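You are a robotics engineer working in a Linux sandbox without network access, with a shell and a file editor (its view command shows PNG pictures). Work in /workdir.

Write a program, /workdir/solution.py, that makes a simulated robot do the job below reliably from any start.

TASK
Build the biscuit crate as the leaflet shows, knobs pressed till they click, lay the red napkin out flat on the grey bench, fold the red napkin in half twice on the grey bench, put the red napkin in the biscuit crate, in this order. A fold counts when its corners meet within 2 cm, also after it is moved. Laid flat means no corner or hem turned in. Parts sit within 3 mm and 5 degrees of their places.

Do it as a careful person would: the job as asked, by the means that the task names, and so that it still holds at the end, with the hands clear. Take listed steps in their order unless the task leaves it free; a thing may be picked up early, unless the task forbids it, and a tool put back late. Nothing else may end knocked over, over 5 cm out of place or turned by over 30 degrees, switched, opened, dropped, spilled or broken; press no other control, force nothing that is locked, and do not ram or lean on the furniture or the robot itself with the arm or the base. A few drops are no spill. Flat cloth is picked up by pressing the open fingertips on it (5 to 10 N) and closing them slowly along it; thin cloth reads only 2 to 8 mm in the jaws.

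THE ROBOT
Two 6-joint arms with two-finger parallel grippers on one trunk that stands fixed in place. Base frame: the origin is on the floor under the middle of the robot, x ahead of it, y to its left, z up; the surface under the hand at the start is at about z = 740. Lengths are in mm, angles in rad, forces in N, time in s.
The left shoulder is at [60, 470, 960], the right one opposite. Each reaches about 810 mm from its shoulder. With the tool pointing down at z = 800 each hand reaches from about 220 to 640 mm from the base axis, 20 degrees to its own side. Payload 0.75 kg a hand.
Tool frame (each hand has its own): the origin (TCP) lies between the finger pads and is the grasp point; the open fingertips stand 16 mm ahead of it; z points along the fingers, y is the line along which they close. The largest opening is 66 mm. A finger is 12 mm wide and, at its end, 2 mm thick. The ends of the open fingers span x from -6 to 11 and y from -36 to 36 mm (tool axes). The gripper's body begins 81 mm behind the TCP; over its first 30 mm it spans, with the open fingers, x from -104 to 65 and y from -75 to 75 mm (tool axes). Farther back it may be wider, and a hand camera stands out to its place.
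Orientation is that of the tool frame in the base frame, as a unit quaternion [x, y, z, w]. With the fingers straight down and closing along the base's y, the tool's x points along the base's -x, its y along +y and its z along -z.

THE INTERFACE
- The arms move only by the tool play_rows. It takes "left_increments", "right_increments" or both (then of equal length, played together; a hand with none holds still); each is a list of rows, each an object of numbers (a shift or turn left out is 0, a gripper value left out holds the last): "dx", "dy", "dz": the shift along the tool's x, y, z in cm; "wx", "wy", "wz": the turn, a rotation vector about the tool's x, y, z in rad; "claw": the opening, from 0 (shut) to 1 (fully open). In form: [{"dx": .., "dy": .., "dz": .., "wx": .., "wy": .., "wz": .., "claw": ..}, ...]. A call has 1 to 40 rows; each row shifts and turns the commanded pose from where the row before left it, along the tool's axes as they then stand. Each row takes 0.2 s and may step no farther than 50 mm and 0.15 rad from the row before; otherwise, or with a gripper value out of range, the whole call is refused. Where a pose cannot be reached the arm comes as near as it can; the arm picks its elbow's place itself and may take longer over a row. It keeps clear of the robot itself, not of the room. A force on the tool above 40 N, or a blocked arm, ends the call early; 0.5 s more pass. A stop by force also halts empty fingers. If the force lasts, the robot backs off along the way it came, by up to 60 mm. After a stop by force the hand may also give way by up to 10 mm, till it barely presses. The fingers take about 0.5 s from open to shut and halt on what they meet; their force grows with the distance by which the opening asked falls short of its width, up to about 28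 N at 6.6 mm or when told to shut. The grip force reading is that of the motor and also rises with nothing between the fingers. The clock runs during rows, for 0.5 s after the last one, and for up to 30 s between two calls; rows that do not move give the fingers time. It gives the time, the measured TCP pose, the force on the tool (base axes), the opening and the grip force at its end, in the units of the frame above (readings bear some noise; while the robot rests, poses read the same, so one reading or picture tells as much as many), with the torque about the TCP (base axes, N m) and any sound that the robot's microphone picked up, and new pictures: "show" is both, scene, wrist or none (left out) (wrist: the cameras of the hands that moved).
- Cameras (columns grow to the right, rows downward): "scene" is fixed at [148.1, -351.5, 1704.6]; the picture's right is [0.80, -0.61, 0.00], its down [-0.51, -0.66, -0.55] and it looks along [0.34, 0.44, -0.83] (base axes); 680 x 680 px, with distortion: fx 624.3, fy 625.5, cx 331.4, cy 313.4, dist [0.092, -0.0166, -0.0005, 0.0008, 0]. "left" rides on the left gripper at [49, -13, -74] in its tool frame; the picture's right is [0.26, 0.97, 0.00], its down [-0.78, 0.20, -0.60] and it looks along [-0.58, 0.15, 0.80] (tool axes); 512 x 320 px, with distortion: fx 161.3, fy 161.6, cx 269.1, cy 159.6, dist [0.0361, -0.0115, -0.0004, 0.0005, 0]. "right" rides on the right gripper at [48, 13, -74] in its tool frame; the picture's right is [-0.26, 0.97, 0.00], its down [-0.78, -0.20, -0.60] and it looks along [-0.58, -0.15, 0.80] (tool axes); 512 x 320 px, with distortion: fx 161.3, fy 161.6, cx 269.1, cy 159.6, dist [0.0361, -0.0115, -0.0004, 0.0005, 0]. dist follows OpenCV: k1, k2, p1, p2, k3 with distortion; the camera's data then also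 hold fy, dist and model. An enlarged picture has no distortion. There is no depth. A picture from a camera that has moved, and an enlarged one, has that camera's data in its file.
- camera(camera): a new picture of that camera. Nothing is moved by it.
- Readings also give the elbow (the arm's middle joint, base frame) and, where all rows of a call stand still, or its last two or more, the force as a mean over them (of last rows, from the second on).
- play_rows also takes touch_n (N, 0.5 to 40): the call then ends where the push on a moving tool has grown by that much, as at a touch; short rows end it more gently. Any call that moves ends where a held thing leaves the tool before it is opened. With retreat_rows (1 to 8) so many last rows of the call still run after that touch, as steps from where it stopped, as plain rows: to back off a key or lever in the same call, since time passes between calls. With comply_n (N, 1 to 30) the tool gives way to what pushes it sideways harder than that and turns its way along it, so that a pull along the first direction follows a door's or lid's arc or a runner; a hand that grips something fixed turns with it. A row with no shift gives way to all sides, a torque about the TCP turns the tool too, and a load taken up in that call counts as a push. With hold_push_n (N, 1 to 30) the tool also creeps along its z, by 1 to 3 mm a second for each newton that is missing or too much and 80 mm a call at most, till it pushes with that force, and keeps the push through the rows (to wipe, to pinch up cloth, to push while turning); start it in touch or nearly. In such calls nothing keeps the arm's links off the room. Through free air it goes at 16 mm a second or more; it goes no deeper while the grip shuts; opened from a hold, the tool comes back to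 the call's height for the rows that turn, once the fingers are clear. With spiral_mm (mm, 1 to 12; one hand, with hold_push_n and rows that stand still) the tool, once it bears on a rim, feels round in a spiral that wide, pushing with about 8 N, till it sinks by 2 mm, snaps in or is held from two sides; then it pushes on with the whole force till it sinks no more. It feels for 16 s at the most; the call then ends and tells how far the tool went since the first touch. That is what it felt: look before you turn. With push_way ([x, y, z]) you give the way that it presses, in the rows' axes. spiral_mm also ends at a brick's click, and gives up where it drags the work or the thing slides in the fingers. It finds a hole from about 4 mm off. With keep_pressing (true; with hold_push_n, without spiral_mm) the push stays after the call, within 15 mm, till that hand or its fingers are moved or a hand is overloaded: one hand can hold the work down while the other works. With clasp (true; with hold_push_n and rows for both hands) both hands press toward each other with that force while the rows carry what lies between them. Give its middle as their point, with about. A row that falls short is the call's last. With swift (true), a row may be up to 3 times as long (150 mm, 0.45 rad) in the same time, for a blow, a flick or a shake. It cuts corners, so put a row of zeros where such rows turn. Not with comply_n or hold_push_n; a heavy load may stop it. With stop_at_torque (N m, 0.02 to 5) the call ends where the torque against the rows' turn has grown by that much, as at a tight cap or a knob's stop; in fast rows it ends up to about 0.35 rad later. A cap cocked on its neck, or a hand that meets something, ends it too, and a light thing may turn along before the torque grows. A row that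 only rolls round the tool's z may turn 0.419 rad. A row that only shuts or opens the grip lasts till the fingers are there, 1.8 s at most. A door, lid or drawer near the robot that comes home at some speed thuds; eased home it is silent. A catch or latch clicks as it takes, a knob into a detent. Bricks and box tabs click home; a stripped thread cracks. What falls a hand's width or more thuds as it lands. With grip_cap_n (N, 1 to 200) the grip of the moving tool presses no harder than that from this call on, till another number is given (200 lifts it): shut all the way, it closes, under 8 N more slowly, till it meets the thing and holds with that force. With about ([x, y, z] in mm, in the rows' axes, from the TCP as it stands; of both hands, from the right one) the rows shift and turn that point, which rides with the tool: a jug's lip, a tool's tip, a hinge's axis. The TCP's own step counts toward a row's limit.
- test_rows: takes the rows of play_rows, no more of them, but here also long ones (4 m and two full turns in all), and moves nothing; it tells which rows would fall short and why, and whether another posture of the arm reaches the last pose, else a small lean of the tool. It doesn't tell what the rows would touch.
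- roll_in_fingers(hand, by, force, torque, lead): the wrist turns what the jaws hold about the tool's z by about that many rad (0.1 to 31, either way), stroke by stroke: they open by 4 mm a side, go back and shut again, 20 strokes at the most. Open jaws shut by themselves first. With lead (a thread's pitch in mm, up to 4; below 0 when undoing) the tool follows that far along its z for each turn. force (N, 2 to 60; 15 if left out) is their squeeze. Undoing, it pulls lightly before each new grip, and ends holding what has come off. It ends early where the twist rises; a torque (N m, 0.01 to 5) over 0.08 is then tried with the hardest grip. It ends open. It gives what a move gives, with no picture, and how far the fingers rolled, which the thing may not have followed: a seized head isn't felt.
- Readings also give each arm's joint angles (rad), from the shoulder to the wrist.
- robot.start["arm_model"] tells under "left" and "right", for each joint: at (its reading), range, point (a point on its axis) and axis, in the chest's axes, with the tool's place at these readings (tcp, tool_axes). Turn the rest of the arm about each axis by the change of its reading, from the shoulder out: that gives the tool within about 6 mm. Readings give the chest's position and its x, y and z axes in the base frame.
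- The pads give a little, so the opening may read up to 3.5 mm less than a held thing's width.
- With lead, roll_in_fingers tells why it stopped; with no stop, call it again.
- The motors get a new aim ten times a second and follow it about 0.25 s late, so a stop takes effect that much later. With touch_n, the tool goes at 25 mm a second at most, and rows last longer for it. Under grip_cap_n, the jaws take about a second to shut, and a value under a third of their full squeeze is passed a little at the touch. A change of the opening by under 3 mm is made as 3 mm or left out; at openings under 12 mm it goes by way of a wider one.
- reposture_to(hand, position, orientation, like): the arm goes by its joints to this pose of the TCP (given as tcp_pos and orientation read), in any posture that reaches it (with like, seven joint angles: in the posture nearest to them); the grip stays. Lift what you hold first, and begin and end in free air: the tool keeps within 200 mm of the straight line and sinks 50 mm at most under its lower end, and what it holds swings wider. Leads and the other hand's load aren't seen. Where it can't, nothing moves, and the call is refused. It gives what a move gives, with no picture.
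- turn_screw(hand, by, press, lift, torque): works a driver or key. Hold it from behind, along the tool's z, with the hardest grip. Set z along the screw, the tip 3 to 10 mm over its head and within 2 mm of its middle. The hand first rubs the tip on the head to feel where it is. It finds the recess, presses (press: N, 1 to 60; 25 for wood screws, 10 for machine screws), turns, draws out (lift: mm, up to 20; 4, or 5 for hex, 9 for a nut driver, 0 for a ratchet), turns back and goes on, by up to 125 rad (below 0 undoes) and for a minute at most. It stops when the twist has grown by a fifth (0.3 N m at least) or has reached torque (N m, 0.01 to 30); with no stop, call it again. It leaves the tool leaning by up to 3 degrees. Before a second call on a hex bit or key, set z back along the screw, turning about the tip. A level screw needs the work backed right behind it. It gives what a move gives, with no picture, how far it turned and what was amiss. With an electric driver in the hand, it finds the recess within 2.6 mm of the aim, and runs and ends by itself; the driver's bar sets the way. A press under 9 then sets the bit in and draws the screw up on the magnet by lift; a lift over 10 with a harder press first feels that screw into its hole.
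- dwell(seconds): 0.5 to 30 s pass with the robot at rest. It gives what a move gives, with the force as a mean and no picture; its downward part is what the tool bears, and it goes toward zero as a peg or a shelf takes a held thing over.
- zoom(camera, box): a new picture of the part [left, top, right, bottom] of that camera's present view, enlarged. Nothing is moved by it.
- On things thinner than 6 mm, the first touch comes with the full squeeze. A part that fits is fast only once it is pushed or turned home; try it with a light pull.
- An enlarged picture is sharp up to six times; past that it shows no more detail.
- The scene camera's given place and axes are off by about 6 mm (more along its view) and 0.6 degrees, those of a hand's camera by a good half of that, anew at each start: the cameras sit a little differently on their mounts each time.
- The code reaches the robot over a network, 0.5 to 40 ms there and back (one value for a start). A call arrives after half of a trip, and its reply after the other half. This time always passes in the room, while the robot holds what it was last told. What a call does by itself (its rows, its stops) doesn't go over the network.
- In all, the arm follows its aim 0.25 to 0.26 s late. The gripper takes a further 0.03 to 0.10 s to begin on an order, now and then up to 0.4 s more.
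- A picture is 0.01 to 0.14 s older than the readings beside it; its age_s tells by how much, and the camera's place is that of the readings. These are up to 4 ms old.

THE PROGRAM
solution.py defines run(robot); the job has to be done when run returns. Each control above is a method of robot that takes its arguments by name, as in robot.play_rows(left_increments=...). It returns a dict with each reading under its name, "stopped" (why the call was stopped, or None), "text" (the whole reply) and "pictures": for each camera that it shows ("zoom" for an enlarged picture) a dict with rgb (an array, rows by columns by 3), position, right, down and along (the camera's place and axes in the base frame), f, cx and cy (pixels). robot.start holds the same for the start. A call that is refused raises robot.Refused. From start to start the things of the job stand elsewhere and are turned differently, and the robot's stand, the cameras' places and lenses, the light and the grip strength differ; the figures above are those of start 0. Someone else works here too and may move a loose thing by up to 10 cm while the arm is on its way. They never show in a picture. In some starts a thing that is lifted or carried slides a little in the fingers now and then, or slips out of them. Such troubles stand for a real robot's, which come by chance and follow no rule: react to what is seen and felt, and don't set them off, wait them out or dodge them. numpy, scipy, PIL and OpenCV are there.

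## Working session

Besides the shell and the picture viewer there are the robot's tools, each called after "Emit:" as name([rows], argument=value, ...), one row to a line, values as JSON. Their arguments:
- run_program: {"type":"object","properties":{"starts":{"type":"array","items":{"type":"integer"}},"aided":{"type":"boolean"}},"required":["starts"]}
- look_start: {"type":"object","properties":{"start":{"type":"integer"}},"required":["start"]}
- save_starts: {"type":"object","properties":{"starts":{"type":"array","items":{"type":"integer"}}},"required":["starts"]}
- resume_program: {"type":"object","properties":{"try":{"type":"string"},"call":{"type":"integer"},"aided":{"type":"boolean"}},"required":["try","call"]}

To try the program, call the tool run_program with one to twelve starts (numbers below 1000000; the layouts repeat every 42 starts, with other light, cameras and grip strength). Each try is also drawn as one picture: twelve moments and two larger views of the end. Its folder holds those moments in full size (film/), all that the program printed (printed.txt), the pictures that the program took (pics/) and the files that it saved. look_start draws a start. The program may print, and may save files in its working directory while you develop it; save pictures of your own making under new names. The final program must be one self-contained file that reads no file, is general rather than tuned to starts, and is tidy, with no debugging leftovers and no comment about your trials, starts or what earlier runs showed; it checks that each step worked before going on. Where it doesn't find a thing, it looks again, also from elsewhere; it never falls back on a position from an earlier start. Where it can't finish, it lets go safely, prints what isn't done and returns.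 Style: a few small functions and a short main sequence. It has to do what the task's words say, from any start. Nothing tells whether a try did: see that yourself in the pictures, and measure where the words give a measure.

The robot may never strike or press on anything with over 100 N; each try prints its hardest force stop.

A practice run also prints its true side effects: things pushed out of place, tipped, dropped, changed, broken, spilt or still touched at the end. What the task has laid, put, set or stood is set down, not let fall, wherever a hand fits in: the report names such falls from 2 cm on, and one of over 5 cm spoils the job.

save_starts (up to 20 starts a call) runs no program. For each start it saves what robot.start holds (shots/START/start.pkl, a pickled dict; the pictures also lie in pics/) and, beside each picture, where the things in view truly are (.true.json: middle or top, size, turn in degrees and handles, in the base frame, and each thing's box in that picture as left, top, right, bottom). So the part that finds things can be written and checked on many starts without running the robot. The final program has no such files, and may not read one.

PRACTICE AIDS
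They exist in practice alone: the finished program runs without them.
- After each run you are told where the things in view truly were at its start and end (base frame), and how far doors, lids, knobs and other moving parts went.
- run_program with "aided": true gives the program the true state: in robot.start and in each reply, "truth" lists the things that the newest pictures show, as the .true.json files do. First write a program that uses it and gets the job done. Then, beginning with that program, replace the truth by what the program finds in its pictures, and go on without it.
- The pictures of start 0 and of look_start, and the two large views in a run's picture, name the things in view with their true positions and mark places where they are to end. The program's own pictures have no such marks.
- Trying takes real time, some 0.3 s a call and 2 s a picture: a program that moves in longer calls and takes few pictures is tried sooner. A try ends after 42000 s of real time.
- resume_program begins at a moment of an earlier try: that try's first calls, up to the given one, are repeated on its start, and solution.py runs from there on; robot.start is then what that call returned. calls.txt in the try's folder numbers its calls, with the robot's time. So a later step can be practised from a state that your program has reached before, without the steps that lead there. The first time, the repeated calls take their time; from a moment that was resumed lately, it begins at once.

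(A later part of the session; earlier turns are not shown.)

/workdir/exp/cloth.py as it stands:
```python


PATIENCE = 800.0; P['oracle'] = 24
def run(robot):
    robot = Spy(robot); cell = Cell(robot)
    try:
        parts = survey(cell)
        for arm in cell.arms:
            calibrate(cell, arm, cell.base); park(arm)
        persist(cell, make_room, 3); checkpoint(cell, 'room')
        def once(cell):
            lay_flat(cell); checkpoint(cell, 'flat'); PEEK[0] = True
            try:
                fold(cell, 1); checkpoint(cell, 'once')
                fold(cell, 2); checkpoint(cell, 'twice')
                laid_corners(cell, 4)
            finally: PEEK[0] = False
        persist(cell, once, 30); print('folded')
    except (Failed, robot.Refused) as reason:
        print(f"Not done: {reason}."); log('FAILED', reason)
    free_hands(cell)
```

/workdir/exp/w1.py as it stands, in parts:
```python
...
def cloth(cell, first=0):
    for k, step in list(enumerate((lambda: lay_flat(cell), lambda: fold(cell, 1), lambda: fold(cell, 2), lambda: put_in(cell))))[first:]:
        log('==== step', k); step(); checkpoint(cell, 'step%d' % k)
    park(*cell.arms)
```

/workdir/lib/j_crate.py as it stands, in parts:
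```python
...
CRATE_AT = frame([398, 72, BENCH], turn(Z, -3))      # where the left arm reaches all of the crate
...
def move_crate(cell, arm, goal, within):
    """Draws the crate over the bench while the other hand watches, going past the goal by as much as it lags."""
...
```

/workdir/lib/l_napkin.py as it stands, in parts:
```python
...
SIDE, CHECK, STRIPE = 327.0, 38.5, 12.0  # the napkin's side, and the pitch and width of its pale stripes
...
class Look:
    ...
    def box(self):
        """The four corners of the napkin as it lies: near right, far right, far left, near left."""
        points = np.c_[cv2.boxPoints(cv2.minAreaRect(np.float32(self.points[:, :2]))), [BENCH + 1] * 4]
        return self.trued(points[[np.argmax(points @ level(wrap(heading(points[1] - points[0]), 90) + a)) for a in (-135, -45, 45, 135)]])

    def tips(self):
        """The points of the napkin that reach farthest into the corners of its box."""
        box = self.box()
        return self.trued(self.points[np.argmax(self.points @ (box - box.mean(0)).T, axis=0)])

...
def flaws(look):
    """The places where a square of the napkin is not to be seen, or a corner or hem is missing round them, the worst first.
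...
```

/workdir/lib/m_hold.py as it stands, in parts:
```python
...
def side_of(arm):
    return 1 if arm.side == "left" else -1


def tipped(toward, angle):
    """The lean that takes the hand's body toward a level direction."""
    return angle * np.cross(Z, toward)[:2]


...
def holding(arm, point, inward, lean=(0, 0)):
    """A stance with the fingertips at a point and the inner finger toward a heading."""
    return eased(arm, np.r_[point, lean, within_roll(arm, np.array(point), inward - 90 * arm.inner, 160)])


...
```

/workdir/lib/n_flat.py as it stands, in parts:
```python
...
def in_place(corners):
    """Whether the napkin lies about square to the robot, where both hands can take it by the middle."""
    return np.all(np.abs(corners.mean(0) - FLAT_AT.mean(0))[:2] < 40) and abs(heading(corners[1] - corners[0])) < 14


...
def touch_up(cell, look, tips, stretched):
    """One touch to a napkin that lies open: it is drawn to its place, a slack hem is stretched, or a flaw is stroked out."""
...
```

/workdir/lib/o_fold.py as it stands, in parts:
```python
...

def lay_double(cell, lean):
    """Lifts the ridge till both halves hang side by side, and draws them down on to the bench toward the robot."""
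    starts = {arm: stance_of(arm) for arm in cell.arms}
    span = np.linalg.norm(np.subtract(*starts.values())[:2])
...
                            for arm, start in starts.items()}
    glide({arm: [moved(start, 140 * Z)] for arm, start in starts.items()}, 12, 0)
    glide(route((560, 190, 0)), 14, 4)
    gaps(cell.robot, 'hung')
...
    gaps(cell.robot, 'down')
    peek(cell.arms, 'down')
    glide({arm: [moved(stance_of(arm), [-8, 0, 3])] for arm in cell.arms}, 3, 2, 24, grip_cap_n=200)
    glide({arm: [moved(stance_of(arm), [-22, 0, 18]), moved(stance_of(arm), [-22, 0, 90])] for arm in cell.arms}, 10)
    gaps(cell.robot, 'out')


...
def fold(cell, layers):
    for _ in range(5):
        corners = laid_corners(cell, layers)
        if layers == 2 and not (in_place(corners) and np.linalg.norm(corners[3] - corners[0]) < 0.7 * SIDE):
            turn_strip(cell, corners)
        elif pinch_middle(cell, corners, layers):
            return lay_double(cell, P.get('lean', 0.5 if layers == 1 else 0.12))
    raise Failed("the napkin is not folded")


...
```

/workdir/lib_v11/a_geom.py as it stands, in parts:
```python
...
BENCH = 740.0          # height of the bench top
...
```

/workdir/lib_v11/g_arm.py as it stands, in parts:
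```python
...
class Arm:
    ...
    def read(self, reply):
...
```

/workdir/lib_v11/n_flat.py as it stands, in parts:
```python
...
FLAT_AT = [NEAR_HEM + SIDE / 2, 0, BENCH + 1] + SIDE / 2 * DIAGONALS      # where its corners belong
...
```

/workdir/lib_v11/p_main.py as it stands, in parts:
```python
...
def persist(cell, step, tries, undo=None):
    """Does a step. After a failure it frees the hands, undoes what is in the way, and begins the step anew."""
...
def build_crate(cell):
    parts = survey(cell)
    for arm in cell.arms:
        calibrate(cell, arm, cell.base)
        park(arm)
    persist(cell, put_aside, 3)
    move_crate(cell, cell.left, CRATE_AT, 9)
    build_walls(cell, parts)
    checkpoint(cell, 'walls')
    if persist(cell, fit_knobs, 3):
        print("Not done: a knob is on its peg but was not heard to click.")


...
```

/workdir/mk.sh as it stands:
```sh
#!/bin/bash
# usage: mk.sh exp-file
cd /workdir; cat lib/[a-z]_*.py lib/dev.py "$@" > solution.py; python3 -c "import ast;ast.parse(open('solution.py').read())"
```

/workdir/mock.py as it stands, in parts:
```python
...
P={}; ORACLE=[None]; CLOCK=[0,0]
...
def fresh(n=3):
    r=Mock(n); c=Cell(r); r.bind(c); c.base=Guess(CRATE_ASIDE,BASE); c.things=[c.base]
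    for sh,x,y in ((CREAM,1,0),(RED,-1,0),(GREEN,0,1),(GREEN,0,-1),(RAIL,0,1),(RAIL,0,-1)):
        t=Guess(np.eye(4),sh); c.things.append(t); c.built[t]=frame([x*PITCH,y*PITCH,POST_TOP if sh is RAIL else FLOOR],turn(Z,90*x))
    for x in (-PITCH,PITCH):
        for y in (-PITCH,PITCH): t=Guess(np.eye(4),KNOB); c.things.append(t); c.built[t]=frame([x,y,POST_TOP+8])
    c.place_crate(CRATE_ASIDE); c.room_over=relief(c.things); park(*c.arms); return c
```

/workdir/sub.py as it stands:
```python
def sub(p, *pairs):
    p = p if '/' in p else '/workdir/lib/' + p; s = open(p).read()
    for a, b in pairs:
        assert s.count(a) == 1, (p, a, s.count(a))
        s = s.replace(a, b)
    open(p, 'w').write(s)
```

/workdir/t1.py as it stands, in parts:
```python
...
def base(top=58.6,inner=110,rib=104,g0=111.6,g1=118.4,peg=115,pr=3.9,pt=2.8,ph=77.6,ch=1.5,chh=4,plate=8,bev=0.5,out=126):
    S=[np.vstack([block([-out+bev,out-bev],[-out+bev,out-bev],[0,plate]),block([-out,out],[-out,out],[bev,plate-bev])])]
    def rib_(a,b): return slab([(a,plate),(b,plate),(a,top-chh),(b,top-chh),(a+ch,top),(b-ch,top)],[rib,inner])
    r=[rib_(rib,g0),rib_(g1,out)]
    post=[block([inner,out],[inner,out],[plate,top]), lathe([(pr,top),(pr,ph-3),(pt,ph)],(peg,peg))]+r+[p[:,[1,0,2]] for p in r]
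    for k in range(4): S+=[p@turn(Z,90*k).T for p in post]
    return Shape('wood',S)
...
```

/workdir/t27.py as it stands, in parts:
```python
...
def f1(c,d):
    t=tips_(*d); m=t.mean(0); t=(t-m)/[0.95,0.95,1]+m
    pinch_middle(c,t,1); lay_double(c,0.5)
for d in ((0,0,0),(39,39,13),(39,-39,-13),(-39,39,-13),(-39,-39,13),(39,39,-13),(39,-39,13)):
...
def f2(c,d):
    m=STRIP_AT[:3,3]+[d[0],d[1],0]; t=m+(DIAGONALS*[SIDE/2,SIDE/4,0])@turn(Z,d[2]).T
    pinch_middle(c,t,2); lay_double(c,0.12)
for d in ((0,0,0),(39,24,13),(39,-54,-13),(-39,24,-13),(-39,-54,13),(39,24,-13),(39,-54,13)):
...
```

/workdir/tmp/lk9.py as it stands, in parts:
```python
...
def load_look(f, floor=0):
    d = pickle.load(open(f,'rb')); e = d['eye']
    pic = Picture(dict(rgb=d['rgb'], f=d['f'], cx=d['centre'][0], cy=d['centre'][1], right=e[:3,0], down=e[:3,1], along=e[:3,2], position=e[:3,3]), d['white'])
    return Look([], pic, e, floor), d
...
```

```bash
cd /workdir && python3 - <<'EOF'
from sub import sub
sub('o_fold.py',
("def lay_double(cell, lean):", "def lay_double(cell, layers):"),
("""    route = lambda *stops: {arm: [holding(arm, [x, side_of(arm) * span / 2, BENCH + up], 0, start[3:5] + tipped(-X, k * lean)) for x, up, k in stops]
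                            for arm, start in starts.items()}
""",
"""    lean = lambda arm, k: tipped(side_of(arm) * Y, 0.2 * layers - 0.1) + tipped(-X, k * P.get('lean', 0.5 if layers == 1 else 0.12))
    route = lambda *stops: {arm: [holding(arm, [x, side_of(arm) * span / 2, BENCH + up], 0, lean(arm, k)) for x, up, k in stops] for arm in starts}
"""),
("return lay_double(cell, P.get('lean', 0.5 if layers == 1 else 0.12))", "return lay_double(cell, layers)"),
)
EOF
sed -i 's/lay_double(c,0.5)/lay_double(c,1)/; s/lay_double(c,0.12)/lay_double(c,2)/' t27.py; python3 t27.py 2>&1 | grep  "FAIL\|fold" | cut -c1-200
cat > t29.py <<'EOF'
exec(open('mock.py').read())
import glob, traceback
logs=[]; log=lambda *a: logs.append(a)
fs=sorted(glob.glob('runs/093_*/v*_look.pkl'))
n=0
for f in fs:
    d=pickle.load(open(f,'rb'))
    if d['half']<280: continue
    look,d=load_look(f)
    if look.area<0.75*SIDE**2: continue
    n+=1
    if n%3: continue
    logs.clear(); c=fresh()
    try:
        fl=flaws(look); box,tips=look.box(),look.tips()
        act=''
        if not (fl==[] and in_place(box)) and np.linalg.norm(tips-box,axis=1).max()<55 and np.abs(tips-FLAT_AT).max()<105:
            touch_up(c,look,tips,[]); act=[l[0] for l in logs if l[0] in('SMOOTH','STRETCH','PLACE')]
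        print(f[5:], round(look.area/SIDE**2,2), None if fl is None else len(fl), in_place(box), act)
    except Exception as e: print(f,'FAIL',repr(e)); traceback.print_exc(limit=-2)
EOF
python3 t29.py 2>&1 | tail -50
```

```text
FAIL ('smooth mid', 1, 1) Failed('the left arm cannot reach [626.   4. 742.]')
FAIL ('smooth mid', 1, 0.6) Failed('the left arm cannot reach [627.   3. 746.]')
OK ('fold1', (0, 0, 0)) 33 None
OK ('fold1', (39, 39, 13)) 33 None
OK ('fold1', (39, -39, -13)) 33 None
OK ('fold1', (-39, 39, -13)) 34 None
OK ('fold1', (-39, -39, 13)) 34 None
OK ('fold1', (39, 39, -13)) 33 None
OK ('fold1', (39, -39, 13)) 33 None
OK ('fold2', (0, 0, 0)) 33 None
OK ('fold2', (39, 24, 13)) 33 None
OK ('fold2', (39, -54, -13)) 33 None
OK ('fold2', (-39, 24, -13)) 33 None
OK ('fold2', (-39, -54, 13)) 33 None
OK ('fold2', (39, 24, -13)) 33 None
OK ('fold2', (39, -54, 13)) 33 None
093_start11/v0950_look.pkl 1.04 0 True 
093_start11/v1198_look.pkl 0.98 2 True ['STRETCH']
093_start11/v1246_look.pkl 0.93 2 True ['STRETCH']
093_start11/v1305_look.pkl 0.86 None True ['STRETCH']
093_start13/v0410_look.pkl 0.92 None True ['STRETCH']
093_start13/v0488_look.pkl 0.93 None True ['STRETCH']
093_start13/v0577_look.pkl 0.95 1 True ['STRETCH']
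093_start13/v0659_look.pkl 0.97 6 True ['STRETCH']
093_start13/v0827_look.pkl 0.8 None True 
093_start13/v1134_look.pkl 0.95 6 True ['STRETCH']
093_start13/v1212_look.pkl 1.02 0 True 
093_start17/v0596_look.pkl 0.98 5 True ['STRETCH']
093_start17/v0653_look.pkl 0.98 1 True ['STRETCH']
093_start17/v0695_look.pkl 1.03 1 True ['SMOOTH']
093_start17/v0746_look.pkl 1.03 1 True ['SMOOTH']
093_start17/v0788_look.pkl 1.02 1 True ['SMOOTH']
093_start17/v0844_look.pkl 1.03 1 True ['SMOOTH']
093_start17/v0886_look.pkl 1.04 1 True ['SMOOTH']
093_start17/v0943_look.pkl 0.99 1 True ['SMOOTH']
093_start17/v0985_look.pkl 1.0 1 True ['SMOOTH']
093_start17/v1050_look.pkl 0.97 1 True ['SMOOTH']
093_start17/v1092_look.pkl 1.01 1 True ['SMOOTH']
093_start17/v1145_look.pkl 0.84 None True ['STRETCH']
093_start17/v1187_look.pkl 0.84 None True ['STRETCH']
093_start27/v0734_look.pkl 0.81 None True ['STRETCH']
093_start27/v0776_look.pkl 0.98 2 True ['SMOOTH']
093_start27/v0829_look.pkl 0.85 None False 
093_start27/v0976_look.pkl 0.89 3 True ['STRETCH']
093_start27/v1018_look.pkl 0.91 4 True ['STRETCH']
093_start35/v0607_look.pkl 0.86 None True ['STRETCH']
093_start35/v0733_look.pkl 0.78 None True ['STRETCH']
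093_start35/v1020_look.pkl 0.81 None True ['STRETCH']
093_start35/v1075_look.pkl 0.85 None True ['STRETCH']
093_start5/v0778_look.pkl 0.93 None True ['STRETCH']
093_start5/v0853_look.pkl 0.94 None True ['STRETCH']
093_start5/v1117_look.pkl 0.85 None True ['STRETCH']
093_start5/v1165_look.pkl 0.96 2 True ['SMOOTH']
093_start5/v1223_look.pkl 0.95 2 True ['STRETCH']
093_start5/v1283_look.pkl 0.95 3 True ['SMOOTH']
093_start5/v1327_look.pkl 0.93 3 True ['STRETCH']
093_start5/v1375_look.pkl 0.97 5 True ['SMOOTH']
```

```bash
cd /workdir && ./mk.sh exp/cloth.py && grep -c "" solution.py && grep -n "def lay_double" -A18 lib/o_fold.py; ls runs | tail -3; head -c 1500 runs/093_start11/printed.txt
```

```text
2513
53:def lay_double(cell, layers):
54-    """Lifts the ridge till both halves hang side by side, and draws them down on to the bench toward the robot."""
55-    starts = {arm: stance_of(arm) for arm in cell.arms}
56-    span = np.linalg.norm(np.subtract(*starts.values())[:2])
57-    lean = lambda arm, k: tipped(side_of(arm) * Y, 0.2 * layers - 0.1) + tipped(-X, k * P.get('lean', 0.5 if layers == 1 else 0.12))
58-    route = lambda *stops: {arm: [holding(arm, [x, side_of(arm) * span / 2, BENCH + up], 0, lean(arm, k)) for x, up, k in stops] for arm in starts}
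59-    glide({arm: [moved(start, 140 * Z)] for arm, start in starts.items()}, 12, 0)
60-    glide(route((560, 190, 0)), 14, 4)
61-    gaps(cell.robot, 'hung')
62-    glide(route((545, 150, 0), (490, 110, 0.3), (430, 55, 0.7), (385, 26, 1), (350, 17, 1)), 10, 2)
63-    gaps(cell.robot, 'down')
64-    peek(cell.arms, 'down')
65-    glide({arm: [moved(stance_of(arm), [-8, 0, 3])] for arm in cell.arms}, 3, 2, 24, grip_cap_n=200)
66-    glide({arm: [moved(stance_of(arm), [-22, 0, 18]), moved(stance_of(arm), [-22, 0, 90])] for arm in cell.arms}, 10)
67-    gaps(cell.robot, 'out')
68-
69-
70-def turn_strip(cell, corners):
71-    """Turns the once folded napkin on the bench till one of its ends is toward the robot and its hems are on the right."""
096_start6
096_start7
096_start9
BUILD FAILED not all knobs are on
Not done: the napkin is not laid flat.
```

```bash
cd /workdir && ls shots | wc -l && python3 - <<'EOF'
import json,glob,numpy as np
for n in range(45):
    fs=glob.glob(f'shots/{n}/pics/*scene*.true.json')
    if not fs: continue
    d=json.load(open(fs[0])); d=d if isinstance(d,list) else d.get('things',d)
    k=[t['centre'] for t in d if 'knob' in t['name']]
    nap=[t for t in d if 'napkin' in t['name']]
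    print(n, 'knob ymin', round(min(c[1] for c in k)) if k else None, 'nap', np.round(nap[0].get('centre',[0,0]))[:2] if nap else None)
EOF
```

```text
45
0 knob ymin 263 nap [ 483. -229.]
1 knob ymin 271 nap [ 483. -229.]
2 knob ymin 243 nap [ 483. -229.]
3 knob ymin 248 nap [ 428. -245.]
4 knob ymin 251 nap [ 483. -229.]
5 knob ymin 303 nap [ 483. -229.]
6 knob ymin 308 nap [ 483. -229.]
7 knob ymin 208 nap [ 425. -206.]
8 knob ymin 252 nap [ 412. -228.]
9 knob ymin 277 nap [ 483. -229.]
10 knob ymin 359 nap [ 438. -242.]
11 knob ymin 327 nap [ 440. -150.]
12 knob ymin 292 nap [ 432. -273.]
13 knob ymin 285 nap [ 483. -229.]
14 knob ymin 336 nap [ 435. -220.]
15 knob ymin 290 nap [ 439. -211.]
16 knob ymin 259 nap [ 443. -265.]
17 knob ymin 263 nap [ 434. -215.]
18 knob ymin 276 nap [ 444. -237.]
19 knob ymin 345 nap [ 420. -253.]
20 knob ymin 257 nap [ 483. -229.]
21 knob ymin 376 nap [ 435. -221.]
22 knob ymin 257 nap [ 483. -229.]
23 knob ymin 318 nap [ 483. -229.]
24 knob ymin 245 nap [ 420. -233.]
25 knob ymin 355 nap [ 427. -213.]
26 knob ymin 318 nap [ 414. -251.]
27 knob ymin 330 nap [ 429. -221.]
28 knob ymin 263 nap [ 483. -229.]
29 knob ymin 258 nap [ 433. -210.]
30 knob ymin 270 nap [ 437. -222.]
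31 knob ymin 320 nap [ 483. -229.]
32 knob ymin 381 nap [ 422. -213.]
33 knob ymin 286 nap [ 444. -263.]
34 knob ymin 298 nap [ 483. -229.]
35 knob ymin 259 nap [ 483. -229.]
36 knob ymin 261 nap [ 435. -219.]
37 knob ymin 259 nap [ 483. -229.]
38 knob ymin 310 nap [ 413. -216.]
39 knob ymin 294 nap [ 483. -229.]
40 knob ymin 238 nap [ 410. -219.]
41 knob ymin 286 nap [ 421. -200.]
42 knob ymin 263 nap [ 483. -229.]
43 knob ymin 271 nap [ 483. -229.]
44 knob ymin 243 nap [ 483. -229.]
```

```bash
cd /workdir && grep -n "def move_crate" -A32 lib/j_crate.py; grep -n "CRATE_AT =" lib/*.py; python3 - <<'EOF'
import json,glob,numpy as np
for n in (5,6,10,11,14,19,21,23,25,27,31,32):
    fs=glob.glob(f'shots/{n}/pics/*scene*.true.json')
    d=json.load(open(fs[0])); d=d if isinstance(d,list) else d.get('things',d)
    print(n,[(t['name'],np.round(t['centre'][:2]).tolist()) for t in d if 'base' in t['name']])
EOF
```

```text
82:def move_crate(cell, arm, goal, within):
83-    """Draws the crate over the bench while the other hand watches, going past the goal by as much as it lags."""
84-    base, bearing = cell.base, -110 if arm is cell.left else 100
85-    arrived = lambda: np.all(np.abs(gap(base.T, goal)[[0, 1, 5]]) < [within, within, within / 90])
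86-    park(arm)
87-    watch_from(cell, bearing)
88-    find_crate(cell)
89-    for _ in range(5):
90-        log('move', deg(gap(base.T, goal))[[0, 1, 5]])
91-        if arrived():
92-            return
93-        hold = cheapest(arm, [(cost, base.T @ hold, goal @ hold, hold) for cost, hold in crate_holds(cell)])[3]
94-        swing_over(arm, base.T @ hold, CARRY + 15)
95-        arm.move(shifted(base.T @ hold, 60 * Z), width=46, rest=1)
96-        before = base.T
97-        find_crate(cell)
98-        if np.linalg.norm(gap(before, base.T)[:3]) < 8:
99-            arm.move(base.T @ hold, step=8, rest=1)
100-            arm.grip(0, 4)
101-            rep(arm, 'post')
102-            for _ in range(4):
103-                if arrived() or arm.width < 3:
104-                    break
105-                start, step = arm.goal @ inv(hold), gap(base.T, goal) * [1, 1, 0, 0, 0, 1]
106-                arm.play([T @ hold for T in line(start, nudged(start, step), step=np.clip(np.linalg.norm(step) / 30, 5, 10))])
107-                cell.place_crate(frame((arm.pose @ inv(hold))[:3, 3] * [1, 1, 0] + BENCH * Z, goal[:3, :3]))
108-                if np.linalg.norm(step) > 150:
109-                    watch_from(cell, bearing)
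110-                find_crate(cell)
111-                log('  dragged', deg(gap(base.T, goal))[[0, 1, 5]], arm.force)
112-            arm.relax()
113-            arm.grip(46)
114-        arm.rise(CARRY + 15)
lib/j_crate.py:5:CRATE_AT = frame([398, 72, BENCH], turn(Z, -3))      # where the left arm reaches all of the crate
5 [('crate base', [435.0, 98.0])]
6 [('crate base', [427.0, 42.0])]
10 [('crate base', [442.0, 86.0])]
11 [('crate base', [474.0, 113.0])]
14 [('crate base', [452.0, 79.0])]
19 [('crate base', [437.0, 102.0])]
21 [('crate base', [463.0, 107.0])]
23 [('crate base', [407.0, 86.0])]
25 [('crate base', [408.0, 79.0])]
27 [('crate base', [496.0, 105.0])]
31 [('crate base', [446.0, 48.0])]
32 [('crate base', [493.0, 104.0])]
```

```bash
cd /workdir && python3 - <<'EOF'
s=open('exp/cloth.py').read()
s=s.replace("        persist(cell, make_room, 3);", "        persist(cell, put_aside, 3)\n        if cell.base.T[0, 3] > 450: move_crate(cell, cell.left, CRATE_AT, 20)\n        persist(cell, make_room, 3);")
open('exp/cloth.py','w').write(s)
EOF
./mk.sh exp/cloth.py
```

```text
(no output)
```

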